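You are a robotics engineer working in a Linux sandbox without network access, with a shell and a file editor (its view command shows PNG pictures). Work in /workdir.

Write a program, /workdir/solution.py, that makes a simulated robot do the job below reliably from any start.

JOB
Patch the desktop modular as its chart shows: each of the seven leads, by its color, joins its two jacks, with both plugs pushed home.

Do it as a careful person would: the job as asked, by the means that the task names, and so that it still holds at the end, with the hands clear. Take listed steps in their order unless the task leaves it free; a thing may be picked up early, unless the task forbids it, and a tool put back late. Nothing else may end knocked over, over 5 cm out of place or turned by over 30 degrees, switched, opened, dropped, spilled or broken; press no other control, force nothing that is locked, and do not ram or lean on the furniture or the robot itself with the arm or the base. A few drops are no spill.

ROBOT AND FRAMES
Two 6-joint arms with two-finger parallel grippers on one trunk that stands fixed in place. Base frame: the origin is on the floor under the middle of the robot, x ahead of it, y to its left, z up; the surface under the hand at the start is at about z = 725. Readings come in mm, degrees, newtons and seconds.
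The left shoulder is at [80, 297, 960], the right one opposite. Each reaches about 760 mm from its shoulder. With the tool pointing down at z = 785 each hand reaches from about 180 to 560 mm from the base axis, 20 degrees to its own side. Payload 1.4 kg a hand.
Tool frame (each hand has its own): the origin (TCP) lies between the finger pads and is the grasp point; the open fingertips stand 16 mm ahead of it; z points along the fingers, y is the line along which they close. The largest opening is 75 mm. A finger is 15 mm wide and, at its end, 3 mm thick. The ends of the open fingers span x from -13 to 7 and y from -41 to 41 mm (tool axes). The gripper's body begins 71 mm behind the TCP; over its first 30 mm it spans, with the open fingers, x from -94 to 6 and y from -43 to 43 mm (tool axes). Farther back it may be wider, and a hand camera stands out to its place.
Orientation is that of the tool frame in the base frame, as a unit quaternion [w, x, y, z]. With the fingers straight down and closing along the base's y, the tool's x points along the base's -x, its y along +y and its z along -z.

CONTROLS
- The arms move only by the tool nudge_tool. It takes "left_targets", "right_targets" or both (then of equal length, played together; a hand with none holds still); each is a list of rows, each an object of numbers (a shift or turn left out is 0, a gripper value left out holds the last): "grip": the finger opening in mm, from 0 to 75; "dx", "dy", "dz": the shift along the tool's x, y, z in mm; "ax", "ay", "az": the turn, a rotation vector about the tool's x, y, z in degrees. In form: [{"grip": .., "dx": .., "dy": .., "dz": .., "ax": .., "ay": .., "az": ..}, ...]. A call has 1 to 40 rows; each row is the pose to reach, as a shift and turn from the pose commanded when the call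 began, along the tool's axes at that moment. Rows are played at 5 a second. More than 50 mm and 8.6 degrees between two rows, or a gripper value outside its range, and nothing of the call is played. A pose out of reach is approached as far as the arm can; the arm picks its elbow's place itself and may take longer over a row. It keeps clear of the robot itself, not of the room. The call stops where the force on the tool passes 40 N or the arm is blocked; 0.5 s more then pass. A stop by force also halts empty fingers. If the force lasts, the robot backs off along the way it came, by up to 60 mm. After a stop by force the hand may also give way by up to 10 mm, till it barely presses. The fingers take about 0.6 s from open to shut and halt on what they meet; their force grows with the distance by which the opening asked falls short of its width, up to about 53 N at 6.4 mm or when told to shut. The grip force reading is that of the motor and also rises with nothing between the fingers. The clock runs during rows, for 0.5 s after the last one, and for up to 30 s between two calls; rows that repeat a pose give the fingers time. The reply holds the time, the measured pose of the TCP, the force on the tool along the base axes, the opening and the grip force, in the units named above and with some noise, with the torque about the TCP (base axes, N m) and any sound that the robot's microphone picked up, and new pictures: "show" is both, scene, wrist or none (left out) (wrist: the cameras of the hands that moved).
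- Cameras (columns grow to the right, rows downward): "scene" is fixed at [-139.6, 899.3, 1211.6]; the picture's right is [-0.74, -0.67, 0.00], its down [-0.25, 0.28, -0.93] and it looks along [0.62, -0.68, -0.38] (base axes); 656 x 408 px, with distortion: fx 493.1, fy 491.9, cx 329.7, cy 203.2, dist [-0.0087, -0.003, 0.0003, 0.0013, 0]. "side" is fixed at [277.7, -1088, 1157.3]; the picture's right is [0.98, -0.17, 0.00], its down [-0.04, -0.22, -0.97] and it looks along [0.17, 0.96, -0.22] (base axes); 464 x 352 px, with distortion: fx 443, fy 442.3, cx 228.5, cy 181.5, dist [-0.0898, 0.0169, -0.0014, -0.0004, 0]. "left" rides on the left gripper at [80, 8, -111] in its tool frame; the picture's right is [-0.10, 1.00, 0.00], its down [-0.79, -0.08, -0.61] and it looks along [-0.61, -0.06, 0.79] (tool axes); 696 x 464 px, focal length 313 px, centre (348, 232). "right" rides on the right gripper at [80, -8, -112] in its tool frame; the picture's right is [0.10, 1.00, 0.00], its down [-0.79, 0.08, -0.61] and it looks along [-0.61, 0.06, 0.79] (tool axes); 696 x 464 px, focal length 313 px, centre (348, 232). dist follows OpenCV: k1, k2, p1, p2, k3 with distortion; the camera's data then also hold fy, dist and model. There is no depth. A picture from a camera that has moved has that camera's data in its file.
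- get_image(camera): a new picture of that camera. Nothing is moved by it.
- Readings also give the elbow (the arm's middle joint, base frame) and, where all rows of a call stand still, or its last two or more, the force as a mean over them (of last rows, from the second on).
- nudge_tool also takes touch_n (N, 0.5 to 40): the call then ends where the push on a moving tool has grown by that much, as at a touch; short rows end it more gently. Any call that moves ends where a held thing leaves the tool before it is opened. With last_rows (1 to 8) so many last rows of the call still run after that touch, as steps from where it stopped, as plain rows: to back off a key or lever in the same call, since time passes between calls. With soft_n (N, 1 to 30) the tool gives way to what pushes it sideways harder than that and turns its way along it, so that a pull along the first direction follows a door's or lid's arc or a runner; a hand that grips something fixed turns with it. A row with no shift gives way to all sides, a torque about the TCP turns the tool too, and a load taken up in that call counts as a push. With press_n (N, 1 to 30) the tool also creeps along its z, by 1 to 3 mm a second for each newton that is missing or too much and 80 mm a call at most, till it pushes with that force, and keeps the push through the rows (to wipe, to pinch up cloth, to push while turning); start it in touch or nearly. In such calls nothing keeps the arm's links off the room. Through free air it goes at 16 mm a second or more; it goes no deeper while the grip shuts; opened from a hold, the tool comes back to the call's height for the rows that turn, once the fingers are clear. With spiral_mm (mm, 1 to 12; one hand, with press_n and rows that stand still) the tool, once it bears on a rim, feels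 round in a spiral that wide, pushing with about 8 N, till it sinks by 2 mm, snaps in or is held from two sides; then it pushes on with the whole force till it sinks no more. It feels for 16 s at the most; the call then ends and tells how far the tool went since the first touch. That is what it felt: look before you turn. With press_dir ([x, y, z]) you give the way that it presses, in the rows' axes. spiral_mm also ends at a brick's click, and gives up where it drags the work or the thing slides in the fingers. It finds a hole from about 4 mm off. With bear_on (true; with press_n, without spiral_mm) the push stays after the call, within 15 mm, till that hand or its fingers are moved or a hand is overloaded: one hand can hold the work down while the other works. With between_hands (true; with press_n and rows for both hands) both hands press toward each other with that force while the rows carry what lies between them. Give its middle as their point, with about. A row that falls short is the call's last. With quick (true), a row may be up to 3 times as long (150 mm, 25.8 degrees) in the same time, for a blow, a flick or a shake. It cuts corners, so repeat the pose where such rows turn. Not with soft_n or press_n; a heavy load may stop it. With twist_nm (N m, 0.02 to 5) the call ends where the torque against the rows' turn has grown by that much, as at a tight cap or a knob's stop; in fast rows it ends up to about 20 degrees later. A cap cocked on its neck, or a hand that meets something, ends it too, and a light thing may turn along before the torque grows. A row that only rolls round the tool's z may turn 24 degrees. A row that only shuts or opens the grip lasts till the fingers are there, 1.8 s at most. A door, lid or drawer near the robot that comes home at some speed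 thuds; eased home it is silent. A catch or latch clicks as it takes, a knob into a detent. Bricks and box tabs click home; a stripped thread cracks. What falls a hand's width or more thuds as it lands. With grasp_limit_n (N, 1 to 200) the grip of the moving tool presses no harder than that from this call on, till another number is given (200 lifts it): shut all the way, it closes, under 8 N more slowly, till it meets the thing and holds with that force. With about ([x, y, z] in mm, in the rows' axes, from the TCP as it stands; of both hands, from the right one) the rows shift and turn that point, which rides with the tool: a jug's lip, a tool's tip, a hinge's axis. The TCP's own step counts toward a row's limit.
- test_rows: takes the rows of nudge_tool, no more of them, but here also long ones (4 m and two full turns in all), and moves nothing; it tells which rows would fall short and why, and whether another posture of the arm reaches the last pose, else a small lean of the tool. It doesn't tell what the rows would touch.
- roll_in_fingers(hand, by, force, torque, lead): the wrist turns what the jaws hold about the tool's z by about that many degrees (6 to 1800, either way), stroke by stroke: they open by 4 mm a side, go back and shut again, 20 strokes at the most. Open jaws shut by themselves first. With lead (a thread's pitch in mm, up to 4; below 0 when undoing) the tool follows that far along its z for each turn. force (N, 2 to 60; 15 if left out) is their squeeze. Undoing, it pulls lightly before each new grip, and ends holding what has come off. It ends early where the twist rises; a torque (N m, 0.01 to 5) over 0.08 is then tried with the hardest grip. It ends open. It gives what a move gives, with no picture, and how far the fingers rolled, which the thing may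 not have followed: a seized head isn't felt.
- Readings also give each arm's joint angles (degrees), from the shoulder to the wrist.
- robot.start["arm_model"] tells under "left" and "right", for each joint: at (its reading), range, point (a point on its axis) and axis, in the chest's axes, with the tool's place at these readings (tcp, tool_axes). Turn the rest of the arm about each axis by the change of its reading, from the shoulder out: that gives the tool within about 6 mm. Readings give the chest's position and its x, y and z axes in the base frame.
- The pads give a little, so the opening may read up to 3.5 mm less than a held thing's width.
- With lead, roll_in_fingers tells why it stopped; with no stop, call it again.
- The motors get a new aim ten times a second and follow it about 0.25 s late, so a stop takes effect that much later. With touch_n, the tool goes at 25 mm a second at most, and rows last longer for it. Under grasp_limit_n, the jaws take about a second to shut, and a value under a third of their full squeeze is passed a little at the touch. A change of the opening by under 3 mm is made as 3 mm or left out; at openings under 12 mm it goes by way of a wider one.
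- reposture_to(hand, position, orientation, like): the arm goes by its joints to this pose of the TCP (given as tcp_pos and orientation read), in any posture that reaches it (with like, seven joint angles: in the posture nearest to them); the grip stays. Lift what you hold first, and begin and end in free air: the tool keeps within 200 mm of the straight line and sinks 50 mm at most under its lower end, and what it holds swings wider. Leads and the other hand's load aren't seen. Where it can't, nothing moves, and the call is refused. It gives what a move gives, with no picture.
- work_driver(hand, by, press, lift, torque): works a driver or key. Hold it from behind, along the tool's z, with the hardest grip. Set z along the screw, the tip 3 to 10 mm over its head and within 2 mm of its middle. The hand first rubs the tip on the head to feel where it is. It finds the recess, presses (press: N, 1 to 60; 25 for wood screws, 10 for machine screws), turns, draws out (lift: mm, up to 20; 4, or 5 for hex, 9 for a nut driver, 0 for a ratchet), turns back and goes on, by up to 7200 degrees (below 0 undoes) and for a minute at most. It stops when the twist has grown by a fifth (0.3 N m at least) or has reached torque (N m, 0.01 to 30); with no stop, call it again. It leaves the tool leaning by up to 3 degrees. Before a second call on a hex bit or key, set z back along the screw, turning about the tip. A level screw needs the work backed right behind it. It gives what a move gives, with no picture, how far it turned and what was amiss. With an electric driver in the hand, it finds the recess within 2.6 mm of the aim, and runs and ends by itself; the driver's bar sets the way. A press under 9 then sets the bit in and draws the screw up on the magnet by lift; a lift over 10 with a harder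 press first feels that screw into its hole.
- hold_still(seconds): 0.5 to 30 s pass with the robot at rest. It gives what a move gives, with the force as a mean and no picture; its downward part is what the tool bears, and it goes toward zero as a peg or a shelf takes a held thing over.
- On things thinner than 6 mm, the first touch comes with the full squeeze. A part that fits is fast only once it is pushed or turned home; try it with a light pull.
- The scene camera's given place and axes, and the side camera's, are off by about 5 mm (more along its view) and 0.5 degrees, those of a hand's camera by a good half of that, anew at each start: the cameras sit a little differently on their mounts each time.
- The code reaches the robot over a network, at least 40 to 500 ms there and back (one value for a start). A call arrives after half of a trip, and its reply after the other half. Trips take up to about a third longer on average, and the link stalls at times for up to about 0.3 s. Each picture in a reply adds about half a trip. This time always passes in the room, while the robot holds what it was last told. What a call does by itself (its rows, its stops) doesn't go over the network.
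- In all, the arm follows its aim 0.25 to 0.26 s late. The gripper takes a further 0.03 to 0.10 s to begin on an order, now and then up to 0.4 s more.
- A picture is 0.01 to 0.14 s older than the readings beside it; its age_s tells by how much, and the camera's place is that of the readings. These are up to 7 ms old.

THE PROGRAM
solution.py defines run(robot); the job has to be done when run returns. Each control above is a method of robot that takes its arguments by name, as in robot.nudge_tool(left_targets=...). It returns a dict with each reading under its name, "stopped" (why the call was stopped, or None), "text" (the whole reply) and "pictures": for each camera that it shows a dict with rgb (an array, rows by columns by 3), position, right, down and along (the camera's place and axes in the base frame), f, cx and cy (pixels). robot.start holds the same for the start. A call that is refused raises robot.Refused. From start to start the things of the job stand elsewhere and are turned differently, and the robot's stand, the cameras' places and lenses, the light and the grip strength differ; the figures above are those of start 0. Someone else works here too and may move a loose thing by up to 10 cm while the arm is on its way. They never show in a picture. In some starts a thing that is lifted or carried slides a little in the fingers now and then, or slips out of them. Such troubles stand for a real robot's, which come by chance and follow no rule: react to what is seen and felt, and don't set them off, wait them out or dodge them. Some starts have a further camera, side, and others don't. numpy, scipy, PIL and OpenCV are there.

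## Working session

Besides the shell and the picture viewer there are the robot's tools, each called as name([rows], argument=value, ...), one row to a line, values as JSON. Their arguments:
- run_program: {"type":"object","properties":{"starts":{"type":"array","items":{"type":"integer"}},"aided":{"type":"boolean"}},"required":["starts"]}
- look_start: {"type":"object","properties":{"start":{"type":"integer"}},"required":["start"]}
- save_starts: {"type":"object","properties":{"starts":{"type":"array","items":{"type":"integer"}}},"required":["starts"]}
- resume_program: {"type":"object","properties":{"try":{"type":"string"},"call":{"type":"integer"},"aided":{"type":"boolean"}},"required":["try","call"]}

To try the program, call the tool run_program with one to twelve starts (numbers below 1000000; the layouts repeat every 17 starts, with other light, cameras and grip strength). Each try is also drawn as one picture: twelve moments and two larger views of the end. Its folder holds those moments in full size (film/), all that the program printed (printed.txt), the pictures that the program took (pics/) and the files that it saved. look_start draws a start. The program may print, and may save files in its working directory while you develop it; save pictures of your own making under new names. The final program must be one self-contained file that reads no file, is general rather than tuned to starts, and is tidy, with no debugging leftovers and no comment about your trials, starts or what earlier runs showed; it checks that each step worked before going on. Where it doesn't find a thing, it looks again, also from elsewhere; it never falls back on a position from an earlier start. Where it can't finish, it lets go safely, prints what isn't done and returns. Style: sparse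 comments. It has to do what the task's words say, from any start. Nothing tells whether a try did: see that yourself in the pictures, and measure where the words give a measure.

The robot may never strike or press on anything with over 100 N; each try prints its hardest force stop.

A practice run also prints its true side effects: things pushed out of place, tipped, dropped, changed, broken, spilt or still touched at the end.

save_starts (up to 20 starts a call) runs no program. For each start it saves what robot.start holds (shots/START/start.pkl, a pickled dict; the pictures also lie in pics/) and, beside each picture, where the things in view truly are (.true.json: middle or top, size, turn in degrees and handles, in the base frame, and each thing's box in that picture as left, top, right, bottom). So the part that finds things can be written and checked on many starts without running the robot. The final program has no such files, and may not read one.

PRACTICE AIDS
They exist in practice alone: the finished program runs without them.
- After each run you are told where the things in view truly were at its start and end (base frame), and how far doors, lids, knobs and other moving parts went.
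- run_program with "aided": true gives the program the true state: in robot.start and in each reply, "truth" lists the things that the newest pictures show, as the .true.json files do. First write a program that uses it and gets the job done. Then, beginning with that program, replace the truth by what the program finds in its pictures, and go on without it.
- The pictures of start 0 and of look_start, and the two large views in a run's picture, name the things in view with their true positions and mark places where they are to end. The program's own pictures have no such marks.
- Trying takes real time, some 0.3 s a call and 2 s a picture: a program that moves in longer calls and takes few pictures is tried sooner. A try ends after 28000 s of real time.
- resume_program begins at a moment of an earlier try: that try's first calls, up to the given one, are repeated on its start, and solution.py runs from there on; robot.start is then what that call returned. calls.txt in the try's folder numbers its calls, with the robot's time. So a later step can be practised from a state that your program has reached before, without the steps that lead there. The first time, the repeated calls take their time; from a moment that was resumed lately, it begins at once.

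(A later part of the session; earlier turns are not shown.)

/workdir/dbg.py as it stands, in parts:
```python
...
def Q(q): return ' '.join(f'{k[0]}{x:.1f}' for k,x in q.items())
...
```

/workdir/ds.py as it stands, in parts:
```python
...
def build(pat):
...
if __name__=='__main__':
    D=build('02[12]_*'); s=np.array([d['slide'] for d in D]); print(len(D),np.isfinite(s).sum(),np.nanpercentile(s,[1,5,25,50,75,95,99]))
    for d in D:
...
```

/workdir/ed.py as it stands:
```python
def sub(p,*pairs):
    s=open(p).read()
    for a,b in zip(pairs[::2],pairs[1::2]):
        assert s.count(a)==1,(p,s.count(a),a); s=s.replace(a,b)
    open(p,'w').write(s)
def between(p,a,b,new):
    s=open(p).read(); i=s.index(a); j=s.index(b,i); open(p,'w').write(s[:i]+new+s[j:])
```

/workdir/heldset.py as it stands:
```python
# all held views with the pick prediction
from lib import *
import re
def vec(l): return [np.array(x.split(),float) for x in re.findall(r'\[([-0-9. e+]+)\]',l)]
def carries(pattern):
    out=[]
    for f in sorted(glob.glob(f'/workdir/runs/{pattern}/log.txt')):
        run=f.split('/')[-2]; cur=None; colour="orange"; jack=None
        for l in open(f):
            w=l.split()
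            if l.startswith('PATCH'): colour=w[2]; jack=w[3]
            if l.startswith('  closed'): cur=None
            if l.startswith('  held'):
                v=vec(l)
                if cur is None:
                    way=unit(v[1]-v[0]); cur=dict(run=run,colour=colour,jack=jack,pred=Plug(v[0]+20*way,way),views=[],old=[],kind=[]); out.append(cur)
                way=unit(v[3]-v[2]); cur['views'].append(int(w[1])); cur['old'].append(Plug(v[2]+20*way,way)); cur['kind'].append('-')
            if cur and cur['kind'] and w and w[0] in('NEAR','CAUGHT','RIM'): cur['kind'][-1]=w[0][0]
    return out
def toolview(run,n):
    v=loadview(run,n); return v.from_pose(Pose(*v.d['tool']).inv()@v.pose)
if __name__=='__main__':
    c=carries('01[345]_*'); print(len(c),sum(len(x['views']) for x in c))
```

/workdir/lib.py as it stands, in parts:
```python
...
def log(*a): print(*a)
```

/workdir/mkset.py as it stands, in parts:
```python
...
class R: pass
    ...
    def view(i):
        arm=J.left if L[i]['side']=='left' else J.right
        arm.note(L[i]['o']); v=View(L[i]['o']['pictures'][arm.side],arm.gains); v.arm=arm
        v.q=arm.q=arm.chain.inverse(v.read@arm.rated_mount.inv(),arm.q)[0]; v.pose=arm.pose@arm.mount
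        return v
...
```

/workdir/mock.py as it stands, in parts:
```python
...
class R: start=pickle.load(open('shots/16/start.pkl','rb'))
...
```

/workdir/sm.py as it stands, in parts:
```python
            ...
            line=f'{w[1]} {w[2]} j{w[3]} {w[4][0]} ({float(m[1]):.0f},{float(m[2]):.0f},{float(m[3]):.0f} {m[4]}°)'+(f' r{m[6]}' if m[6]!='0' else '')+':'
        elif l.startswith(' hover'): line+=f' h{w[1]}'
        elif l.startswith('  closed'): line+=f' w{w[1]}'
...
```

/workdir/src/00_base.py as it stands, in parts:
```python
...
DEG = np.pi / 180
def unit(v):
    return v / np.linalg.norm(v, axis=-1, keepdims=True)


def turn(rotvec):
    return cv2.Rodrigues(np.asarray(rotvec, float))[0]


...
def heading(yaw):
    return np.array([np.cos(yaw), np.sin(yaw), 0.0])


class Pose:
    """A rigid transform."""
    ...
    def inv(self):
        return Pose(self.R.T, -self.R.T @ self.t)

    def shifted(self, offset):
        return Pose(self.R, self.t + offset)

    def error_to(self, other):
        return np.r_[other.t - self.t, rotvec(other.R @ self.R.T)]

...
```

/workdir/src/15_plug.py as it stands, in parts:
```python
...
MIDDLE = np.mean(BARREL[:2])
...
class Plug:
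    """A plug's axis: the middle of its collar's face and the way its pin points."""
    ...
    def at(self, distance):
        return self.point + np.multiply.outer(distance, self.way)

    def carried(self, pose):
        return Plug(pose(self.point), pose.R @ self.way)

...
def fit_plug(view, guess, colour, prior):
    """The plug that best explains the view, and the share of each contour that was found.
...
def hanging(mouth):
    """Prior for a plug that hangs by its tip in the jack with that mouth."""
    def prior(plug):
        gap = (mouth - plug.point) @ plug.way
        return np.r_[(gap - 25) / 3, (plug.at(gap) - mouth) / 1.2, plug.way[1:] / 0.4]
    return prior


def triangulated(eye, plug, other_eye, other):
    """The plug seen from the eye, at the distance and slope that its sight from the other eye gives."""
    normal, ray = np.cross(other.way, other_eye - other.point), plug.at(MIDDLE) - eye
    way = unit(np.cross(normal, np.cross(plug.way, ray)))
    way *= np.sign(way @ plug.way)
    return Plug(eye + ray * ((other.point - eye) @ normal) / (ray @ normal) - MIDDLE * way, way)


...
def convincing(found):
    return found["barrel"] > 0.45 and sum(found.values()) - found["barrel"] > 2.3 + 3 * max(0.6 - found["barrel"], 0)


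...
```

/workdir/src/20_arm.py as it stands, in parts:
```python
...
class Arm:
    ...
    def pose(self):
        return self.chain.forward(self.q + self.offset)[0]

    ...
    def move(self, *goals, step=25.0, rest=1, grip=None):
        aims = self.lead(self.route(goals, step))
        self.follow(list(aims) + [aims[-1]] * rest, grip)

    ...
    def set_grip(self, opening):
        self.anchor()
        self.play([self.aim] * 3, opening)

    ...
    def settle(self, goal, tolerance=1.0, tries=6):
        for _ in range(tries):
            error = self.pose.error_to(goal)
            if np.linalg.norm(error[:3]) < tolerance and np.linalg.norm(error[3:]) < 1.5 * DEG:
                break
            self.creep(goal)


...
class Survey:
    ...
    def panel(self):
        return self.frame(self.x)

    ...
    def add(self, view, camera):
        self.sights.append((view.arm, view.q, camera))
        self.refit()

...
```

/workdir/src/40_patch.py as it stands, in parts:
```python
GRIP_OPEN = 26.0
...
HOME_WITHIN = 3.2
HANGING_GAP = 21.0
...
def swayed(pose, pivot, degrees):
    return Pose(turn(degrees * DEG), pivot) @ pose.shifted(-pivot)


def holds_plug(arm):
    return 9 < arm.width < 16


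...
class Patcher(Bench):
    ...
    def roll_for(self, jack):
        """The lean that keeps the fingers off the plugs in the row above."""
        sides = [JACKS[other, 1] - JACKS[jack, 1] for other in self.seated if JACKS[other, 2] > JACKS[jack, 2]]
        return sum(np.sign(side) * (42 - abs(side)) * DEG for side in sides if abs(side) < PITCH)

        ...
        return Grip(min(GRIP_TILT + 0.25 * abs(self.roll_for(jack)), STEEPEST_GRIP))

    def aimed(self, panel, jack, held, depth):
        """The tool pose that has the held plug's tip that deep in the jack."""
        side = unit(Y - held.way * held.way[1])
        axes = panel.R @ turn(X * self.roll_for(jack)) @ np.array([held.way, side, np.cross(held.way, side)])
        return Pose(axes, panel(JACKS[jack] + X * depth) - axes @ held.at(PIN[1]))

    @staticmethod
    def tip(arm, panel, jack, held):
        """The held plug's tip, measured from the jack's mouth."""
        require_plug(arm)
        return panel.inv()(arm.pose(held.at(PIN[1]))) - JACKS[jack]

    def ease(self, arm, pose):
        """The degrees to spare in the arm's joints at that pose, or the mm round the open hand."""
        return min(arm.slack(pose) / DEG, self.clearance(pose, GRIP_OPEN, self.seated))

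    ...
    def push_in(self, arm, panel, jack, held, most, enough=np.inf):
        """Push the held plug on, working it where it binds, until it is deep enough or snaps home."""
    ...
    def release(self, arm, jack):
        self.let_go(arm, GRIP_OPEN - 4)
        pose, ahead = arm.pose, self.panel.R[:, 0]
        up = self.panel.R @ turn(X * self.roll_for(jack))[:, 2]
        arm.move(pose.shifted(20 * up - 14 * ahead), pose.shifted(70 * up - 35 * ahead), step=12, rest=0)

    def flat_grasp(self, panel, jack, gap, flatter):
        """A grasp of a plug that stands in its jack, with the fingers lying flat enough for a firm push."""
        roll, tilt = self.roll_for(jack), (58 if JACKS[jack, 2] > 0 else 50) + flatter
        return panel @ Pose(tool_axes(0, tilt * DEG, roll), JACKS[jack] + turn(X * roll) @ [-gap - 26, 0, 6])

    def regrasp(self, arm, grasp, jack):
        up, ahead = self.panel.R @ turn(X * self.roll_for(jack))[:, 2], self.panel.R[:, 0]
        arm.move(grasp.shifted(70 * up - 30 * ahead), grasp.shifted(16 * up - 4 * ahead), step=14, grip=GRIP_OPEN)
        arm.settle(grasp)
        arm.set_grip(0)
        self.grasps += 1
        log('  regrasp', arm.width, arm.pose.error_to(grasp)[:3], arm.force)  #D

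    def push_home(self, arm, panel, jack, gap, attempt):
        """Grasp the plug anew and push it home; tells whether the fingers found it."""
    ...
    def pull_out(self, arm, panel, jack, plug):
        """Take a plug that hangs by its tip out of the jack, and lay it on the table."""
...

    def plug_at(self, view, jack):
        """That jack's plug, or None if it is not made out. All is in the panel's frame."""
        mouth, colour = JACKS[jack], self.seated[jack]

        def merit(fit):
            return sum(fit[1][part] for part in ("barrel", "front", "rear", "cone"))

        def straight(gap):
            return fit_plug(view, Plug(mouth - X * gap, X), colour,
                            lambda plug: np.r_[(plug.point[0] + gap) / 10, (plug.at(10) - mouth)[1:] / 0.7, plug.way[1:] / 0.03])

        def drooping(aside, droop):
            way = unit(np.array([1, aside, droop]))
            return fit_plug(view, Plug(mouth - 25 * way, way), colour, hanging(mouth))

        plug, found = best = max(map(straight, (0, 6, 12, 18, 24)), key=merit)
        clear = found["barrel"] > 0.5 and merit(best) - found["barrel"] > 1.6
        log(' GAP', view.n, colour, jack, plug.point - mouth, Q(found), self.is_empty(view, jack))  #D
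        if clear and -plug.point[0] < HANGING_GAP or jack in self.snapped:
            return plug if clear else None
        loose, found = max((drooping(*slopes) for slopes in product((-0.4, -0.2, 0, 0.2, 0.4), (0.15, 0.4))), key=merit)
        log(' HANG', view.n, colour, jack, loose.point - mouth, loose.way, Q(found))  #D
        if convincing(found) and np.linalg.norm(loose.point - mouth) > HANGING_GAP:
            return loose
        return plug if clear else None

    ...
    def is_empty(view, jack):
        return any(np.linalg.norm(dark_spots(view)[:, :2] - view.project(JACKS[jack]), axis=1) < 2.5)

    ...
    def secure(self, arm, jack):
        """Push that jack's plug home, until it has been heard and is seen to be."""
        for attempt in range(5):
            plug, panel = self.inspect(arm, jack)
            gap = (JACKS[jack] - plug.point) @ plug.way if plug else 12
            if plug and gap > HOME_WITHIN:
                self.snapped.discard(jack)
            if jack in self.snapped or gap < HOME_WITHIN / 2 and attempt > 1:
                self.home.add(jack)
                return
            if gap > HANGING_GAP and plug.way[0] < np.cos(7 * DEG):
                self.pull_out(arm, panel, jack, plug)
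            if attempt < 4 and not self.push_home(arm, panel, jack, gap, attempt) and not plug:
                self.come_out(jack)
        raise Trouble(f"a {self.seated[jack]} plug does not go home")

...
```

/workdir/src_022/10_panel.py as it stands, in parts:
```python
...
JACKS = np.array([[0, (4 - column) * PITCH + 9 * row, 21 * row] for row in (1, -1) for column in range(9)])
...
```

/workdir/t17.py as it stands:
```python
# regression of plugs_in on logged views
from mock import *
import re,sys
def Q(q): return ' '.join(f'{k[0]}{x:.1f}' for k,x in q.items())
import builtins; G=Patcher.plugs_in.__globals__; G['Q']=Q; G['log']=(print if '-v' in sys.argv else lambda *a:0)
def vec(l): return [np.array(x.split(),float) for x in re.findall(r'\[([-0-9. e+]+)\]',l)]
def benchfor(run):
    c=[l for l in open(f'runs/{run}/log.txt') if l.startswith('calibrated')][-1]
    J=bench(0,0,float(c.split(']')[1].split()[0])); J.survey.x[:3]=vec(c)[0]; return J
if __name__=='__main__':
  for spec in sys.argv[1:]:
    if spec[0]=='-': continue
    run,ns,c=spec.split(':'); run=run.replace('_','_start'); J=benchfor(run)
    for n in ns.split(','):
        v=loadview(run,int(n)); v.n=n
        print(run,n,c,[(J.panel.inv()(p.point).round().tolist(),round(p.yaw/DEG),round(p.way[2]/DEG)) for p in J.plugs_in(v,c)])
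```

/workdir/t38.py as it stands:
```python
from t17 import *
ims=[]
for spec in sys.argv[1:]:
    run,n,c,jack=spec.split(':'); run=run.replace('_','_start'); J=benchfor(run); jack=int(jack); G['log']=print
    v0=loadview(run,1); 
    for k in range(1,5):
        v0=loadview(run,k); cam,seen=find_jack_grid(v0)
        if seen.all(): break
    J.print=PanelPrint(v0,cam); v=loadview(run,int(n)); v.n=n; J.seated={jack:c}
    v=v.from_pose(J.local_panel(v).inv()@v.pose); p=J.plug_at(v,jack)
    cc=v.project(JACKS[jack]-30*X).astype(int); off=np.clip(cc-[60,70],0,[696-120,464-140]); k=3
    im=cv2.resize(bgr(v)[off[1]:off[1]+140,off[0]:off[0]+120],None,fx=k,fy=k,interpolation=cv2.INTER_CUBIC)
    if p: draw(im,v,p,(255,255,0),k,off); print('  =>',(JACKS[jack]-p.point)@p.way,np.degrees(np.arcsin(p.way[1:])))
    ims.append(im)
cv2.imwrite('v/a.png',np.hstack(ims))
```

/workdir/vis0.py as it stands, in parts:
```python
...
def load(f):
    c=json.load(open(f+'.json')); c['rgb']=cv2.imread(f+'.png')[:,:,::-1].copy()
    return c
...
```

View /workdir/v/a.png

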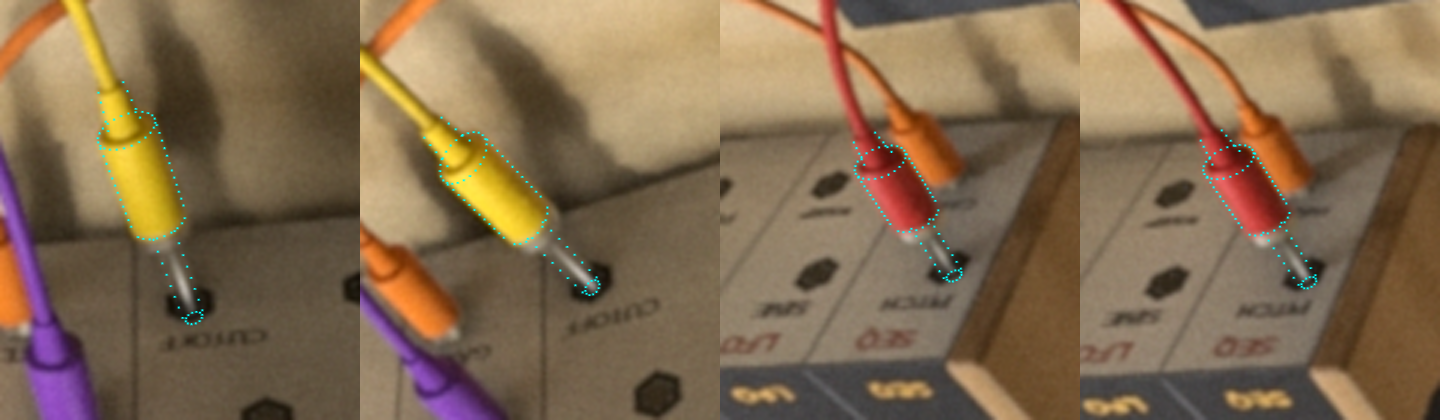

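```bash
cd /workdir; cat >> t38.py <<'E'
E
python3 - <<'E'
s=open('/workdir/t38.py').read()
s=s.replace("ims=[]","ims=[]; S=[]").replace("    ims.append(im)","    ims.append(im); S.append((v.pose.t,p,jack))")
s+='''for a,b in zip(S[::2],S[1::2]):
    p=triangulated(a[0],a[1],b[0],b[1]); g=(JACKS[a[2]]-p.point)@p.way; print(a[0],b[0],g,p.at(g)-JACKS[a[2]],np.degrees(np.arcsin(p.way[1:])))
'''
open('/workdir/t38.py','w').write(s)
E
python3 t38.py 022_213:139:yellow:13 022_213:140:yellow:13 022_213:36:red:0 022_213:176:red:0  022_213:139:red:0 022_213:176:red:0 | tail -4; grep -n 'GAP.* 0 \[' runs/022_start213/log.txt | head
```

```text
 HANG 176 red 0 [-24.9    0.18  -0.15] [ 1.   -0.04 -0.  ] b1.0 c1.0 p0.2 f1.0 r0.6 t0.7
  => 24.89064036116922 [-2.18 -0.25]
[-188.21   -2.34  167.05] [-201.8    75.53  154.27] 26.04697630576532 [-0.05 -0.14  1.27] [11.3   3.35]
[-244.7   412.74  209.4 ] [-229.83  380.65  213.35] 18.230715488210336 [ 2.81 -1.73 -1.22] [31.85 37.71]
2093: GAP 333 red 0 [-12.47  -0.33  -0.25] b1.0 c1.0 p0.5 f1.0 r0.9 t0.6 False
2108: GAP 334 red 0 [-1.35 -0.01  0.05] b1.0 c1.0 p0.2 f1.0 r0.9 t0.1 False
2213: GAP 398 red 0 [-5.03  0.1   0.01] b0.0 c0.0 p0.3 f0.0 r0.0 t0.6 FalseTraceback (most recent call last):
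  File "/workdir/t38.py", line 17, in <module>
    p=triangulated(a[0],a[1],b[0],b[1]); g=(JACKS[a[2]]-p.point)@p.way; print(a[0],b[0],g,p.at(g)-JACKS[a[2]],np.degrees(np.arcsin(p.way[1:])))
  File "/workdir/src/15_plug.py", line 179, in triangulated
    normal, ray = np.cross(other.way, other_eye - other.point), plug.at(MIDDLE) - eye
                                                                ^^^^^^^
AttributeError: 'NoneType' object has no attribute 'at'
```

```bash
cd /workdir; python3 - <<'E'
from ed import *
P='src/40_patch.py'
between(P,'    def regrasp','    def plug_at','''    def push_home(self, arm, panel, jack, plug, attempt):
        """Grasp the plug anew and push it home; tells whether the fingers found it."""
        mouth, up, ahead = JACKS[jack], panel.R @ turn(X * self.roll_for(jack))[:, 2], panel.R[:, 0]
        grasp = self.flat_grasp(panel, jack, (mouth - plug.point) @ plug.way, 2 * attempt)
        grasp = swayed(grasp, panel(mouth), panel.R @ np.cross(X, plug.way) / DEG)
        arm.move(grasp.shifted(70 * up - 30 * ahead), grasp.shifted(16 * up - 4 * ahead), step=14, grip=GRIP_OPEN)
        arm.settle(grasp)
        arm.set_grip(0)
        self.grasps += 1
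        log('  regrasp', arm.width, arm.pose.error_to(grasp)[:3], arm.force)  #D
        found = holds_plug(arm)
        if found:
            self.push_in(arm, panel, jack, plug.carried(arm.pose.inv() @ panel), 20)
        self.release(arm, jack)
        return found

''')
between(P,'        def drooping','    @staticmethod\n    def is_empty','''        def askew(aside, droop):
            way = unit(np.array([1, aside, droop]))
            return fit_plug(view, Plug(mouth - 25 * way, way), colour, hanging(mouth))

        plug, found = max(map(straight, (0, 6, 12, 18, 24)), key=merit)
        log(' GAP', view.n, colour, jack, plug.point - mouth, Q(found), self.is_empty(view, jack))  #D
        clear = found["barrel"] > 0.5 and found["front"] + found["rear"] + found["cone"] > 1.6
        if not (clear and -plug.point[0] < HANGING_GAP or jack in self.snapped):
            hung, found = max((askew(*slopes) for slopes in product((-0.25, 0, 0.25), (0, 0.2))), key=merit)
            log(' HANG', view.n, colour, jack, hung.point - mouth, hung.way, Q(found))  #D
            if convincing(found) and -hung.point[0] > HANGING_GAP:
                return hung
        return Plug(mouth + X * plug.point[0], X) if clear else None

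''')
sub(P,'''            gap = (JACKS[jack] - plug.point) @ plug.way if plug else 12
            if plug and gap > HOME_WITHIN:
                self.snapped.discard(jack)
            if jack in self.snapped or gap < HOME_WITHIN / 2 and attempt > 1:
                self.home.add(jack)
                return
            if gap > HANGING_GAP and plug.way[0] < np.cos(7 * DEG):
                self.pull_out(arm, panel, jack, plug)
            if attempt < 4 and not self.push_home(arm, panel, jack, gap, attempt) and not plug:
''','''            if plug and -plug.point[0] > HOME_WITHIN:
                self.snapped.discard(jack)
            if jack in self.snapped or plug and -plug.point[0] < HOME_WITHIN / 2 and attempt > 1:
                self.home.add(jack)
                return
            if attempt < 4 and not self.push_home(arm, panel, jack, plug or Plug(JACKS[jack] - 12 * X, X), attempt) and not plug:
''')
sub('src/15_plug.py','plug.way[1:] / 0.4]','plug.way[1:] / [0.25, 0.12]]')
sub('sm.py',"elif l.startswith(' hover'): line+=f' h{w[1]}'","elif l.startswith(' hover'): line+=f' h{w[1]}'+('' if w[-2]=='True' else 'mono')\n        elif l.startswith('LOST'): line+=' LOST'\n        elif l.startswith(' HANG'): line+=' hang'")
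E
python3 t38.py 022_213:139:yellow:13 022_213:140:yellow:13 | tail -7; ./mk.sh e12.py; sed -n 1,30p mock.py
```

```text
 HANG 139 yellow 13 [-23.77  -5.41  -2.19] [0.98 0.2  0.08] b0.7 c0.6 p0.1 f1.0 r0.9 t0.7
  => 24.47162414368321 [11.42  4.72]
  local True [ 0.46  0.74 -0.99]
 GAP 140 yellow 13 [-29.18  -3.76   1.89] b0.8 c1.0 p0.2 f0.9 r0.9 t0.7 False
 HANG 140 yellow 13 [-27.1   -4.88   0.38] [ 0.99  0.15 -0.02] b1.0 c1.0 p0.1 f1.0 r0.9 t0.4
  => 27.527000395521554 [ 8.74 -1.04]
[-188.21   -2.34  167.05] [-201.8    75.53  154.27] 25.8942808247457 [ 0.09 -0.49  0.2 ] [10.9  2.2]
from lib import *
class R: start=pickle.load(open('shots/16/start.pkl','rb'))
def play(self,aims,grip=None,**k):
    self.aim=self.q=np.array(aims[-1]); return True
Arm.play=play
Arm.anchor=lambda self: setattr(self,'aim',self.q)
def bench(x,y,yaw):
    J=Patcher(R); J.survey.x[:4]=x,y,780,yaw*DEG; return J
```

run_program(starts=[213,214,215,208,221,222])

```text
start 213: the program ran to its end; ended at 2274 s after 1224 calls; force stops 2, the hardest at 53 N; side effects: none; picture: runs/023_start213/film.png
truly, at the start (base frame, mm): red synth lead middle [285.0, 529.0, 740.0]; red synth plug middle [408.0, 550.0, 744.0], turned -89.0 degrees; red synth plug middle [409.0, 513.0, 744.0], turned -89.0 degrees; orange synth lead middle [288.0, 307.0, 740.0]; orange synth plug middle [412.0, 328.0, 744.0], turned -89.0 degrees; orange synth plug middle [413.0, 291.0, 744.0], turned -89.0 degrees; yellow synth lead middle [279.0, -253.0, 740.0]; yellow synth plug middle [403.0, -232.0, 744.0], turned -89.0 degrees; yellow synth plug middle [404.0, -269.0, 744.0], turned -89.0 degrees; green synth lead middle [287.0, 381.0, 740.0]; green synth plug middle [411.0,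 402.0, 744.0], turned -89.0 degrees; green synth plug middle [411.0, 365.0, 744.0], turned -89.0 degrees; blue synth lead middle [286.0, 455.0, 740.0]; blue synth plug middle [409.0, 476.0, 744.0], turned -89.0 degrees; blue synth plug middle [410.0, 439.0, 744.0], turned -89.0 degrees; purple synth lead middle [276.0, -105.0, 740.0]
truly, at the end (base frame, mm): red synth lead middle [393.0, 260.0, 758.0]; red synth plug middle [496.0, 193.0, 759.0], turned -93.0 degrees; red synth plug middle [502.0, 306.0, 801.0], turned -93.0 degrees; orange synth lead middle [410.0, 174.0, 746.0]; orange synth plug middle [489.0, 49.0, 759.0], turned -93.0 degrees; orange synth plug middle [501.0, 288.0, 759.0], turned -92.0 degrees; yellow synth lead middle [388.0, 182.0, 766.0]; yellow synth plug middle [499.0, 259.0, 801.0], turned -93.0 degrees; yellow synth plug middle [492.0, 97.0, 759.0], turned -93.0 degrees; green synth lead middle [382.0, 187.0, 749.0]; green synth plug middle [497.0, 211.0, 801.0], turned -93.0 degrees; green synth plug middle [494.0, 145.0, 759.0], turned -93.0 degrees; blue synth lead middle [398.0, 92.0, 751.0]; blue synth plug middle [487.0, 1.0, 759.0], turned -93.0 degrees; blue synth plug middle [495.0, 163.0, 801.0], turned -93.0 degrees; purple synth lead middle [378.0, 23.0, 749.0]
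14 14 {'yellow': 11}

start 214: the program ran to its end; ended at 1241 s after 843 calls; force stops 0; side effects: none; picture: runs/023_start214/film.png
truly, at the start (base frame, mm): red synth lead middle [270.0, 611.0, 740.0]; red synth plug middle [393.0, 634.0, 744.0], turned -88.0 degrees; red synth plug middle [394.0, 597.0, 744.0], turned -88.0 degrees; orange synth lead middle [277.0, 389.0, 740.0]; orange synth plug middle [400.0, 412.0, 744.0], turned -88.0 degrees; orange synth plug middle [401.0, 375.0, 744.0], turned -88.0 degrees; yellow synth lead middle [280.0, -133.0, 740.0]; yellow synth plug middle [404.0, -115.0, 744.0], turned -90.0 degrees; yellow synth plug middle [403.0, -152.0, 744.0], turned -90.0 degrees; green synth lead middle [274.0, 463.0, 740.0]; green synth plug middle [398.0, 486.0, 744.0], turned -88.0 degrees; green synth plug middle [399.0, 449.0, 744.0], turned -88.0 degrees; blue synth lead middle [272.0, 537.0, 740.0]; blue synth plug middle [395.0, 560.0, 744.0], turned -88.0 degrees; blue synth plug middle [396.0, 523.0, 744.0], turned -88.0 degrees; purple synth lead middle [281.0, 15.0, 740.0]
truly, at the end (base frame, mm): red synth lead middle [379.0, 332.0, 756.0]; red synth plug middle [483.0, 266.0, 759.0], turned -92.0 degrees; red synth plug middle [486.0, 380.0, 801.0], turned -92.0 degrees; orange synth lead middle [397.0, 246.0, 746.0]; orange synth plug middle [478.0, 122.0, 759.0], turned -92.0 degrees; orange synth plug middle [486.0, 362.0, 759.0], turned -91.0 degrees; yellow synth lead middle [378.0, 254.0, 767.0]; yellow synth plug middle [480.0, 170.0, 759.0], turned -92.0 degrees; yellow synth plug middle [485.0, 332.0, 801.0], turned -92.0 degrees; green synth lead middle [363.0, 260.0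, 755.0]; green synth plug middle [483.0, 284.0, 801.0], turned -92.0 degrees; green synth plug middle [481.0, 218.0, 759.0], turned -92.0 degrees; blue synth lead middle [386.0, 166.0, 751.0]; blue synth plug middle [477.0, 74.0, 759.0], turned -92.0 degrees; blue synth plug middle [482.0, 236.0, 801.0], turned -92.0 degrees; purple synth lead middle [359.0, 93.0, 755.0]
14 14 {}

start 215: the program ran to its end; ended at 1379 s after 912 calls; force stops 0; side effects: none; picture: runs/023_start215/film.png
truly, at the start (base frame, mm): red synth lead middle [282.0, 520.0, 740.0]; red synth plug middle [406.0, 538.0, 744.0], turned -90.0 degrees; red synth plug middle [406.0, 501.0, 744.0], turned -90.0 degrees; orange synth lead middle [281.0, 298.0, 740.0]; orange synth plug middle [405.0, 315.0, 744.0], turned -90.0 degrees; orange synth plug middle [405.0, 279.0, 744.0], turned -90.0 degrees; yellow synth lead middle [274.0, -243.0, 740.0]; yellow synth plug middle [398.0, -226.0, 744.0], turned -91.0 degrees; yellow synth plug middle [398.0, -263.0, 744.0], turned -91.0 degrees; green synth lead middle [281.0, 372.0, 740.0]; green synth plug middle [405.0, 389.0, 744.0], turned -90.0 degrees; green synth plug middle [405.0, 353.0, 744.0], turned -90.0 degrees; blue synth lead middle [282.0, 446.0, 740.0]; blue synth plug middle [406.0, 464.0, 744.0], turned -90.0 degrees; blue synth plug middle [406.0, 427.0, 744.0], turned -90.0 degrees; purple synth lead middle [276.0, -95.0, 740.0]
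truly, at the end (base frame, mm): red synth lead middle [394.0, 275.0, 760.0]; red synth plug middle [504.0, 223.0, 759.0], turned -86.0 degrees; red synth plug middle [496.0, 336.0, 801.0], turned -86.0 degrees; orange synth lead middle [401.0, 191.0, 741.0]; orange synth plug middle [498.0, 318.0, 759.0], turned -86.0 degrees; orange synth plug middle [514.0, 79.0, 759.0], turned -86.0 degrees; yellow synth lead middle [398.0, 189.0, 774.0]; yellow synth plug middle [511.0, 127.0, 759.0], turned -86.0 degrees; yellow synth plug middle [500.0, 289.0, 801.0], turned -86.0 degrees; green synth lead middle [385.0, 207.0, 755.0]; green synth plug middle [503.0, 241.0, 801.0], turned -86.0 degrees; green synth plug middle [507.0, 175.0, 759.0], turned -86.0 degrees; blue synth lead middle [416.0, 112.0, 755.0]; blue synth plug middle [518.0, 31.0, 759.0], turned -86.0 degrees; blue synth plug middle [506.0, 193.0, 801.0], turned -86.0 degrees; purple synth lead middle [406.0, 37.0, 749.0]
14 14 {'yellow': 0}

start 208: the program ran to its end; ended at 1304 s after 824 calls; force stops 0; side effects: none; picture: runs/023_start208/film.png
truly, at the start (base frame, mm): red synth lead middle [281.0, 563.0, 740.0]; red synth plug middle [405.0, 577.0, 744.0], turned -92.0 degrees; red synth plug middle [404.0, 540.0, 744.0], turned -92.0 degrees; orange synth lead middle [272.0, 341.0, 740.0]; orange synth plug middle [396.0, 355.0, 744.0], turned -92.0 degrees; orange synth plug middle [395.0, 318.0, 744.0], turned -92.0 degrees; yellow synth lead middle [281.0, -196.0, 740.0]; yellow synth plug middle [406.0, -179.0, 744.0], turned -91.0 degrees; yellow synth plug middle [405.0, -216.0, 744.0], turned -91.0 degrees; green synth lead middle [274.0, 415.0,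 740.0]; green synth plug middle [399.0, 429.0, 744.0], turned -92.0 degrees; green synth plug middle [398.0, 392.0, 744.0], turned -92.0 degrees; blue synth lead middle [278.0, 489.0, 740.0]; blue synth plug middle [402.0, 503.0, 744.0], turned -92.0 degrees; blue synth plug middle [401.0, 466.0, 744.0], turned -92.0 degrees; purple synth lead middle [284.0, -48.0, 740.0]
truly, at the end (base frame, mm): red synth lead middle [415.0, 334.0, 760.0]; red synth plug middle [519.0, 266.0, 759.0], turned -93.0 degrees; red synth plug middle [523.0, 380.0, 801.0], turned -93.0 degrees; orange synth lead middle [413.0, 247.0, 742.0]; orange synth plug middle [524.0, 361.0, 759.0], turned -93.0 degrees; orange synth plug middle [512.0, 122.0, 759.0], turned -93.0 degrees; yellow synth lead middle [411.0, 252.0, 772.0]; yellow synth plug middle [514.0, 170.0, 759.0], turned -93.0 degrees; yellow synth plug middle [522.0, 332.0, 801.0], turned -93.0 degrees; green synth lead middle [399.0, 262.0, 755.0]; green synth plug middle [520.0, 284.0, 801.0], turned -93.0 degrees; green synth plug middle [516.0, 218.0, 759.0], turned -93.0 degrees; blue synth lead middle [418.0, 167.0, 753.0]; blue synth plug middle [510.0, 74.0, 759.0], turned -93.0 degrees; blue synth plug middle [517.0, 236.0, 801.0], turned -93.0 degrees; purple synth lead middle [392.0, 95.0, 756.0]
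14 14 {}

start 221: the program ran to its end; ended at 1321 s after 882 calls; force stops 0; side effects: none; picture: runs/023_start221/film.png
truly, at the start (base frame, mm): red synth lead middle [332.0, 568.0, 740.0]; red synth plug middle [457.0, 583.0, 744.0], turned -92.0 degrees; red synth plug middle [455.0, 545.0, 744.0], turned -92.0 degrees; orange synth lead middle [326.0, 346.0, 740.0]; orange synth plug middle [450.0, 360.0, 744.0], turned -92.0 degrees; orange synth plug middle [449.0, 324.0, 744.0], turned -92.0 degrees; yellow synth lead middle [338.0, -194.0, 740.0]; yellow synth plug middle [462.0, -176.0, 744.0], turned -90.0 degrees; yellow synth plug middle [462.0, -212.0, 744.0], turned -90.0 degrees; green synth lead middle [328.0, 420.0, 740.0]; green synth plug middle [452.0, 434.0, 744.0], turned -92.0 degrees; green synth plug middle [451.0, 398.0, 744.0], turned -92.0 degrees; blue synth lead middle [330.0, 494.0, 740.0]; blue synth plug middle [454.0, 509.0, 744.0], turned -92.0 degrees; blue synth plug middle [453.0, 472.0, 744.0], turned -92.0 degrees; purple synth lead middle [338.0, -46.0, 740.0]
truly, at the end (base frame, mm): red synth lead middle [435.0, 327.0, 761.0]; red synth plug middle [547.0, 277.0, 759.0], turned -85.0 degrees; red synth plug middle [537.0, 391.0, 801.0], turned -84.0 degrees; orange synth lead middle [445.0, 244.0, 741.0]; orange synth plug middle [538.0, 373.0, 759.0], turned -84.0 degrees; orange synth plug middle [560.0, 134.0, 759.0], turned -85.0 degrees; yellow synth lead middle [441.0, 249.0, 772.0]; yellow synth plug middle [556.0, 182.0, 759.0], turned -85.0 degrees; yellow synth plug middle [541.0, 343.0, 801.0], turned -85.0 degrees; green synth lead middle [429.0, 258.0, 755.0];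 green synth plug middle [545.0, 295.0, 801.0], turned -85.0 degrees; green synth plug middle [551.0, 230.0, 759.0], turned -85.0 degrees; blue synth lead middle [461.0, 166.0, 753.0]; blue synth plug middle [565.0, 86.0, 759.0], turned -85.0 degrees; blue synth plug middle [550.0, 247.0, 801.0], turned -84.0 degrees; purple synth lead middle [446.0, 90.0, 756.0]
14 14 {'yellow': 0}

start 222: the program ran to its end; ended at 1474 s after 965 calls; force stops 0; side effects: none; picture: runs/023_start222/film.png
truly, at the start (base frame, mm): red synth lead middle [269.0, 583.0, 740.0]; red synth plug middle [393.0, 602.0, 744.0], turned -90.0 degrees; red synth plug middle [393.0, 565.0, 744.0], turned -90.0 degrees; orange synth lead middle [268.0, 361.0, 740.0]; orange synth plug middle [392.0, 380.0, 744.0], turned -90.0 degrees; orange synth plug middle [392.0, 343.0, 744.0], turned -90.0 degrees; yellow synth lead middle [288.0, -194.0, 740.0]; yellow synth plug middle [412.0, -176.0, 744.0], turned -90.0 degrees; yellow synth plug middle [412.0, -212.0, 744.0], turned -90.0 degrees; green synth lead middle [268.0, 435.0, 740.0]; green synth plug middle [392.0, 454.0, 744.0], turned -90.0 degrees; green synth plug middle [392.0, 417.0, 744.0], turned -90.0 degrees; blue synth lead middle [269.0, 509.0, 740.0]; blue synth plug middle [393.0, 528.0, 744.0], turned -90.0 degrees; blue synth plug middle [393.0, 491.0, 744.0], turned -90.0 degrees; purple synth lead middle [288.0, -46.0, 740.0]
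truly, at the end (base frame, mm): red synth lead middle [416.0, 358.0, 760.0]; red synth plug middle [513.0, 280.0, 759.0], turned -99.0 degrees; red synth plug middle [528.0, 393.0, 801.0], turned -98.0 degrees; orange synth lead middle [405.0, 272.0, 742.0]; orange synth plug middle [527.0, 375.0, 759.0], turned -98.0 degrees; orange synth plug middle [492.0, 138.0, 759.0], turned -99.0 degrees; yellow synth lead middle [404.0, 277.0, 772.0]; yellow synth plug middle [499.0, 185.0, 759.0], turned -98.0 degrees; yellow synth plug middle [523.0, 346.0, 801.0], turned -98.0 degrees; green synth lead middle [393.0, 284.0, 755.0]; green synth plug middle [516.0, 298.0, 801.0], turned -98.0 degrees; green synth plug middle [506.0, 233.0, 759.0], turned -98.0 degrees; blue synth lead middle [403.0, 192.0, 753.0]; blue synth plug middle [484.0, 91.0, 759.0], turned -99.0 degrees; blue synth plug middle [509.0, 250.0, 801.0], turned -98.0 degrees; purple synth lead middle [370.0, 124.0, 756.0]
14 14 {'purple': 1, 'white': 1}
```

```bash
cd /workdir; python3 sm.py 023; python3 st.py 023; sed -i "s/build('02\[12\]_\*'); s=/build(sys.argv[1]); s=/" ds.py; python3 ds.py '023_*'
```

```text
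== 023_start208
REVIEW {0: [1.8], 12: [1.6, 1.7]} of 14
14 plain
== 023_start213
782 blue j15 l (-111,368,-34 70°): h76 w12.6 in p c14 g25.5 hang R S15 g0.7
1230 white j17 r (-77,-309,-40 -51°): h108 w12.6 NOPANEL in p c14 g22.3 hang R S10 g2.1
1333 yellow j13 r (-77,-342,-37 1°) r-12: RELAY h118 w12.3 REACH
1392 yellow j13 l (-136,-148,-48 21°) r-12: h121 w12.4 in p c14 g?125 hang g?126 hang g?127 hang g?128 hang !! the yellow plug has come out of its jack
1489 yellow j13 l (-33,-6,-48 4°) r-12: h133 !! the yellow plug is not where it was seen
1517 yellow j13 l (-33,-7,-48 2°) r-12: RELAY h139mono !! the yellow plug is not where it was seen
1554 yellow j13 l (-33,-8,-48 -5°) r-12: h143mono !! the yellow plug is not where it was seen
1582 yellow j13 l (-101,-320,-35 -77°) r-12: h147 w5.0 !! the fingers missed the yellow plug
1728 yellow j1 l (-26,-31,-48 -18°): RELAY h160 h162 w5.5
1799 yellow j1 l (-84,-82,-41 -10°): h165 w12.6 in p c14 g27.5 hang R p g28.6 hang R p g?171 hang R STOP(force) !! the plug has slipped in the fingers g?172 hang short9 STOP(force) !! the left arm was stopped: stopped in row 2 (left hand): the fo g?173 hang short8 R STOP(left) !! the plug has slipped in the fingers g?174 hang short6 R STOP(left) !! the plug has slipped in the fingers g?175 hang g?176 hang g?177 hang g?178 hang !! the yellow plug has come out of its jack
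2104 yellow j1 l (-24,151,-48 21°): RELAY h185 !! the yellow plug is not where it was seen
2130 yellow j1 l (-33,150,-44 29°): h188 h190 w12.6 in p c16 g17.8 R S12 g1.3
REVIEW {} of 14
11 plain
== 023_start214
688 purple j5 l (-69,-150,-39 -4°): h84 h86 w12.5 in p c16 g13.2 R S8 g0.7
862 white j6 r (-75,-224,-33 -3°): h102 h104 w12.5 in p c24 g13.9 R S10 g?109 g-0.2
951 white j17 r (-69,-264,-36 -47°): h113 h115 w12.3 in p c13 g26.5 hang R S12 g0.5
REVIEW {} of 14
11 plain
== 023_start215
741 purple j5 r (-128,-207,-41 1°): h84 w12.5 x x x in p c21 g12.6 R S10 g0.1
1051 white j17 r (-140,-325,-32 -59°): h111 w12.2 NOPANEL in p c14 g13.3 R S10 g0.6
1147 yellow j13 l (-143,-357,-35 0°) r-12: RELAY h121 w12.2
REVIEW {3: [1.2, 1.8]} of 14
12 plain
== 023_start221
1095 yellow j13 l (-128,-359,-36 1°) r-12: RELAY h118 w12.5
REVIEW {6: [1.5, 1.7]} of 14
14 plain
== 023_start222
816 purple j16 r (-52,-274,-42 -56°): h91 w12.3 in p c13 g?95 hang g?96 hang g?97 hang g?98 hang !! the purple plug has come out of its jack
1038 white j17 r (-44,-347,-35 -60°): h117 w12.5 NOPANEL x NOPANEL in p NOPANEL c13 g?122 hang R p g?123 hang g?124 hang g?125 hang g?126 hang !! the white plug has come out of its jack
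1164 white j17 r (-32,-205,-49 -21°): h129 w12.5 in p NOPANEL c15 g23.6 hang R S20 g0.4
REVIEW {0: [2.1]} of 14
13 plain
88 first-try 0.9545454545454546
023_208 l 13 fit [-0.4  0.2  0.2 17.1] sd [0.8 1.2 1.3] minlift -2.5 z -36.3 err [-0.9 -0.2 -0.2] caught [-0.1 -0.3] miss 1
023_208 r 1 fit [-1.1  0.2  1.2 17.3] sd [0. 0. 0.] minlift 1.2 z -37.1 err [2.4 2.2 0.9] caught [-0.4 -0. ] miss 0
023_213 l 12 fit [-1.2 -0.3 -0.1 16.6] sd [1.4 0.8 1.3] minlift -3.8 z -40.0 err [-0.3 -1.7 -0.1] caught [ 0.  -0.4] miss 0
023_213 r 4 fit [ 0.2 -0.1  0.4 14.9] sd [0.3 0.4 0.5] minlift -0.3 z -37.2 err [ 0.2  0.9 -0.9] caught [-0.1 -1.5] miss 0
023_214 l 12 fit [-0.8  0.   0.1 17.5] sd [0.8 1.  1.2] minlift -3.2 z -36.7 err [-0.2 -0.2  0.1] caught [-0.  -0.2] miss 0
023_214 r 2 fit [0.2 0.1 0.8 9.4] sd [0.9 0.  0.4] minlift 0.4 z -40.6 err [-2.2 -4.7 -2.5] caught [-0.3 -3. ] miss 0
023_215 l 10 fit [-0.7 -0.8  0.7 17.3] sd [0.8 0.6 1.6] minlift -3.3 z -37.4 err [-0.2 -0.5 -0.4] caught [ 0.1 -0.1] miss 0
023_215 r 4 fit [ 0.2 -0.1 -0.1 14.9] sd [0.5 0.3 0.5] minlift -0.8 z -37.3 err [-0.9 -0.2  0.1] caught [-0.2 -0.6] miss 1
023_221 l 12 fit [-0.4 -0.1 -0.4 18.9] sd [0.5 0.5 0.9] minlift -2.2 z -34.8 err [-0.8 -0.4  0.2] caught [0.1 0.3] miss 0
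023_221 r 2 fit [ 1.3  0.7  1.2 14.8] sd [1.1 0.8 1. ] minlift 0.2 z -37.0 err [ 1.1  1.3 -0.1] caught [-0.   0.2] miss 0
023_222 l 11 fit [-0.3  0.1  0.9 18.3] sd [0.9 0.8 1.2] minlift -2.3 z -36.6 err [-0.6 -1.4 -1. ] caught [-0.3 -0.6] miss 1
023_222 r 5 fit [-0.7  0.1 -0.1 15. ] sd [0.6 0.6 0.7] minlift -0.8 z -37.7 err [-0.3  1.3 -0.7] caught [-0.2 -0.8] miss 1
88 85 [-11.12  -7.87  -2.74  -0.84   0.23   4.55   7.58]
023_start208 orange 14 left 19 -37.7 [ 3.13 -0.1  -3.63] [ 2.3   0.23 -0.87] i 5.0
023_start208 purple 16 left 91 -31.5 [-6.47  4.33 10.65] [ 0.79 -0.4   2.11] i 3.7
023_start208 yellow 1 left 123 -28.9 [ 3.81  8.07 11.67] [ 1.18 -0.62  1.98] xi 7.5
023_start213 green 2 left 60 -39.9 [ 4.9   5.28 -4.06] [-1.47  0.77 -1.74] i -3.7
023_start213 blue 3 left 68 -41.2 [4.57 0.95 1.21] [-0.4  -1.01 -1.45] i -4.4
023_start213 blue 15 left 76 -40.1 [ 6.12  6.37 -6.38] [ 1.68 -0.33 -2.38] i -10.3
023_start213 purple 16 right 92 -37.5 [-0.25 -4.37  5.15] [-1.52 -1.04 -1.8 ] i -4.0
023_start213 white 17 right 108 -38.5 [ 2.3  -5.02  1.13] [ 0.74  0.28 -1.97] i -7.9
023_start213 yellow 13 left 121 -45.2 [5.18 0.4  2.91] [-1.95  0.78 -0.94] i nan
023_start213 yellow 13 left 150 -26.1 [4.27 1.99 9.71] [ 0.18 -1.81  2.14] i 4.8
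023_start213 yellow 1 left 165 -41.6 [ 4.49 -2.2  -0.3 ] [-0.39  0.3   1.71] i -13.0
023_start213 yellow 1 left 190 -49.5 [-0.62 -0.44 -0.86] [ 1.07 -0.56 -0.3 ] i -4.5
023_start214 white 6 right 104 -40.9 [-2.47 -0.03  1.9 ] [-1.15 -2.31 -3.38] i -7.7
023_start214 white 17 right 115 -40.3 [-2.31  2.58  2.47] [ 0.23 -0.54 -2.13] i -10.8
023_start214 yellow 1 left 131 -27.3 [6.32 5.26 5.49] [ 0.13 -0.64  1.27] i 6.0
023_start215 red 11 left 44 -39.0 [ 3.71  3.25 -3.78] [ 0.76  0.58 -2.76] i -3.6
023_start215 purple 5 right 84 -39.6 [ 3.98 -0.79  1.34] [ 0.56  0.34 -2.23] xxxi -4.9
023_start221 green 12 left 52 -38.6 [ 1.6  -0.74  2.04] [ 0.17  0.44 -1.52] i -4.3
023_start221 blue 3 left 68 -38.4 [ 1.89 -1.93  0.89] [-0.72  0.5  -1.49] i -4.3
023_start222 red 11 left 43 -37.4 [ 7.5   5.23 -8.28] [ 1.37  1.19 -2.42] i -3.5
023_start222 purple 5 left 83 -35.9 [ 4.07  0.51 -0.43] [ 0.55  0.35 -2.62] i -5.1
023_start222 purple 16 right 91 -37.3 [ 0.17 -5.25  5.01] [ 0.89  0.7  -0.71] i nan
023_start222 white 17 right 117 -37.7 [ 1.36 -2.08 -2.25] [-0.95  1.   -1.21] xi nan
023_start222 white 17 right 129 -49.5 [ 3.9  -1.01 -0.93] [-2.1  -3.74 -1.08] i -9.2
023_start222 yellow 1 left 145 -28.1 [ 4.19  6.69 12.62] [ 0.13 -0.76  1.03] xi 8.1
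```

```bash
cd /workdir; cat > t39.py <<'E'
from ds import *
def V(run,n): return pickle.load(open(f'runs/{run}/view{n:03d}.pkl','rb'))
D={(d['run'],d['hover']):d for d in build(sys.argv[1]+'_*')}; R=[]
for f in sorted(glob.glob(f'runs/{sys.argv[1]}_*/log.txt')):
    run=f.split('/')[-2]; S=[]
    for l in open(f):
        w=l.split()
        if l.startswith('calibrated'): panel=Pose(turn(Z*float(l.split(']')[1].split()[0])*DEG),vec(l)[0])
        if l.startswith(' sight'): S.append((int(w[1]),vec(l)))
        if l.startswith(' hover') and (run,int(w[1])) in D and w[-2]=='True':
            d=D[run,int(w[1])]; (na,a),(nb,b)=S[-2:]; va,vb=V(run,na),V(run,nb); ea,eb=va['pose'][1],vb['pose'][1]
            mk=lambda a:Plug(panel(a[0]),heading(a[1][0]*DEG)+Z*a[1][1]*DEG); A,B=mk(a),mk(b); C=triangulated(eb,B,ea,A)
            ray=unit(B.at(MIDDLE)-eb); T=C.at(MIDDLE)+ray*d['slide']/(ray@C.way)
            ra=unit(A.at(MIDDLE)-ea); off=T-ea; off=off-ra*(off@ra); side=np.cross(Z,B.way)
            s=np.linalg.lstsq(np.array([ra,-ray]).T,B.at(MIDDLE)-A.at(MIDDLE),rcond=None)[0]
            R.append((A.at(MIDDLE)[2]-780,B.at(MIDDLE)[2]-780,C.at(MIDDLE)[2]-780,T[2]-780,(B.at(MIDDLE)+s[1]*ray)[2]-780,(ea-eb)@side,off@side,off[2],C.way[2]/DEG,B.yaw/DEG,(A.yaw-B.yaw)/DEG))
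            if abs(d['slide'])>3.5: print(run[-3:],d['colour'][:3],d['side'][0],np.round(R[-1],1),np.round((va['q']-vb['q'])/DEG))
R=np.array(R); print(np.nanpercentile(np.c_[R[:,[0,1,2,4]]-R[:,3:4],R[:,3],R[:,6:9]],[5,25,50,75,95],axis=0))
E
python3 t39.py 023
```

```text
208 ora l [-33.6 -33.8 -36.8 -40.4 -35.9  57.2   1.8   0.4  -0.2  -0.4  -0.4] [-13.  -1.  -6.   8.  -6. -10.]
208 pur l [-30.9 -32.4 -31.  -33.2 -31.9  60.8   0.9  -0.5   1.4 -56.8  -2.3] [-8.  1. -8.  8. -3. -5.]
208 yel l [-29.  -30.7 -28.4 -33.5 -30.5  61.1   2.1  -1.3   1.5 -79.3  -1.8] [ -6.   6. -17.  13.  -2.  -4.]
213 gre l [-35.2 -37.9 -40.2 -37.7 -38.4  59.9  -0.6   0.9  -0.2  57.2  -1.4] [ -8. -11.  10.  -2.  -4.  -8.]
213 blu l [-35.3 -36.2 -41.1 -38.1 -39.8  60.6  -1.1   0.6  -1.8   0.3  -1.8] [ -9.   2. -10.  10.  -3.  -8.]
213 blu l [-36.7 -36.1 -40.6 -33.4 -38.8  59.9  -2.7   0.8   0.3  70.3  -1.4] [ -7. -11.  11.  -2.  -3.  -7.]
213 pur r [-35.1 -35.6 -38.  -35.5 -37.   57.9  -1.1   0.5   0.3 -46.3  -0.1] [  0.   9. -21.  12.  -0.   0.]
213 whi r [-36.8 -36.7 -38.9 -33.8 -37.8  57.3  -2.4   0.5   0.2 -51.4  -0.3] [  1.   8. -19.  12.  -0.   1.]
213 yel l [-27.  -30.3 -27.2 -29.9 -27.6  62.6   1.5  -0.2   2.8 -75.1  -3.8] [ -6.   7. -18.  13.  -2.  -4.]
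213 yel l [-35.6 -38.5 -41.9 -33.2 -40.2  55.2  -3.4   0.4  -0.7  -9.8  -1.6] [-8. -8.  7. -1. -4. -6.]
213 yel l [-42.  -41.4 -46.5 -43.7 -42.6  57.4   0.    1.4 -12.4  25.1  -0.5] [ -8. -10.   9.  -2.  -2.  -6.]
214 whi r [-36.9 -36.9 -42.6 -37.4 -42.   60.3  -2.7   0.2  -0.3  -3.6  -0.2] [  6.   5. -16.  13.   1.   5.]
214 whi r [-38.  -38.1 -42.  -34.2 -41.3  60.8  -4.    0.3  -0.3 -46.8  -0.2] [  0.  10. -23.  13.  -0.  -0.]
214 yel l [-31.2 -32.3 -29.6 -33.6 -30.6  60.5   1.8  -0.6   1.9 -70.9  -1. ] [ -7.   4. -12.   9.  -3.  -4.]
215 red l [-35.7 -35.2 -40.4 -37.7 -39.3  61.9  -0.9   0.7  -0.2  47.4  -0.5] [-10.  -4.   2.   2.  -6.  -9.]
215 pur r [-35.8 -36.9 -40.8 -37.3 -40.4  60.3  -1.6   0.3  -0.5  -0.2  -0.4] [  7.   4. -13.  11.   2.   6.]
221 gre l [-37.4 -36.8 -39.6 -36.8 -39.   57.8  -1.2   0.3  -0.5  -0.4  -0.6] [-10.   1.  -8.   9.  -4.  -7.]
221 blu l [-37.7 -36.8 -39.5 -36.7 -38.8  59.9  -1.2   0.3  -0.4  -0.5   0.4] [ -7.   4. -13.  11.  -2.  -6.]
222 red l [-31.6 -30.5 -35.9 -33.5 -34.2  58.8  -0.6   0.8  -1.6  52.8  -0.2] [-9. -5.  3.  2. -5. -7.]
222 pur l [-31.6 -28.6 -34.8 -31.2 -33.9  58.2  -1.3   0.4  -0.3  -1.6  -0.3] [ -6. -11.  13.  -5.  -3.  -5.]
222 whi r [-46.2 -47.2 -48.3 -43.1 -48.9  62.2  -3.6  -0.9  -0.2 -21.3  -1.4] [  3.  10. -25.  17.  -0.   2.]
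222 yel l [-28.4 -29.8 -27.1 -32.1 -28.6  60.7   2.3  -0.9   0.3 -73.7  -1.4] [ -7.   4. -13.  10.  -2.  -5.]
[[ -2.91  -2.34  -5.2   -4.44 -39.76  -2.61  -0.9   -2.1 ]
 [ -0.55   0.12  -1.91  -1.39 -37.97  -0.65  -0.1   -0.92]
 [  1.3    1.38  -0.61  -0.04 -36.43  -0.21   0.32  -0.16]
 [  2.14   2.33   0.16   0.85 -33.95   0.3    0.59   0.33]
 [  5.65   3.81   2.56   2.87 -31.47   1.44   1.09   1.72]]
```

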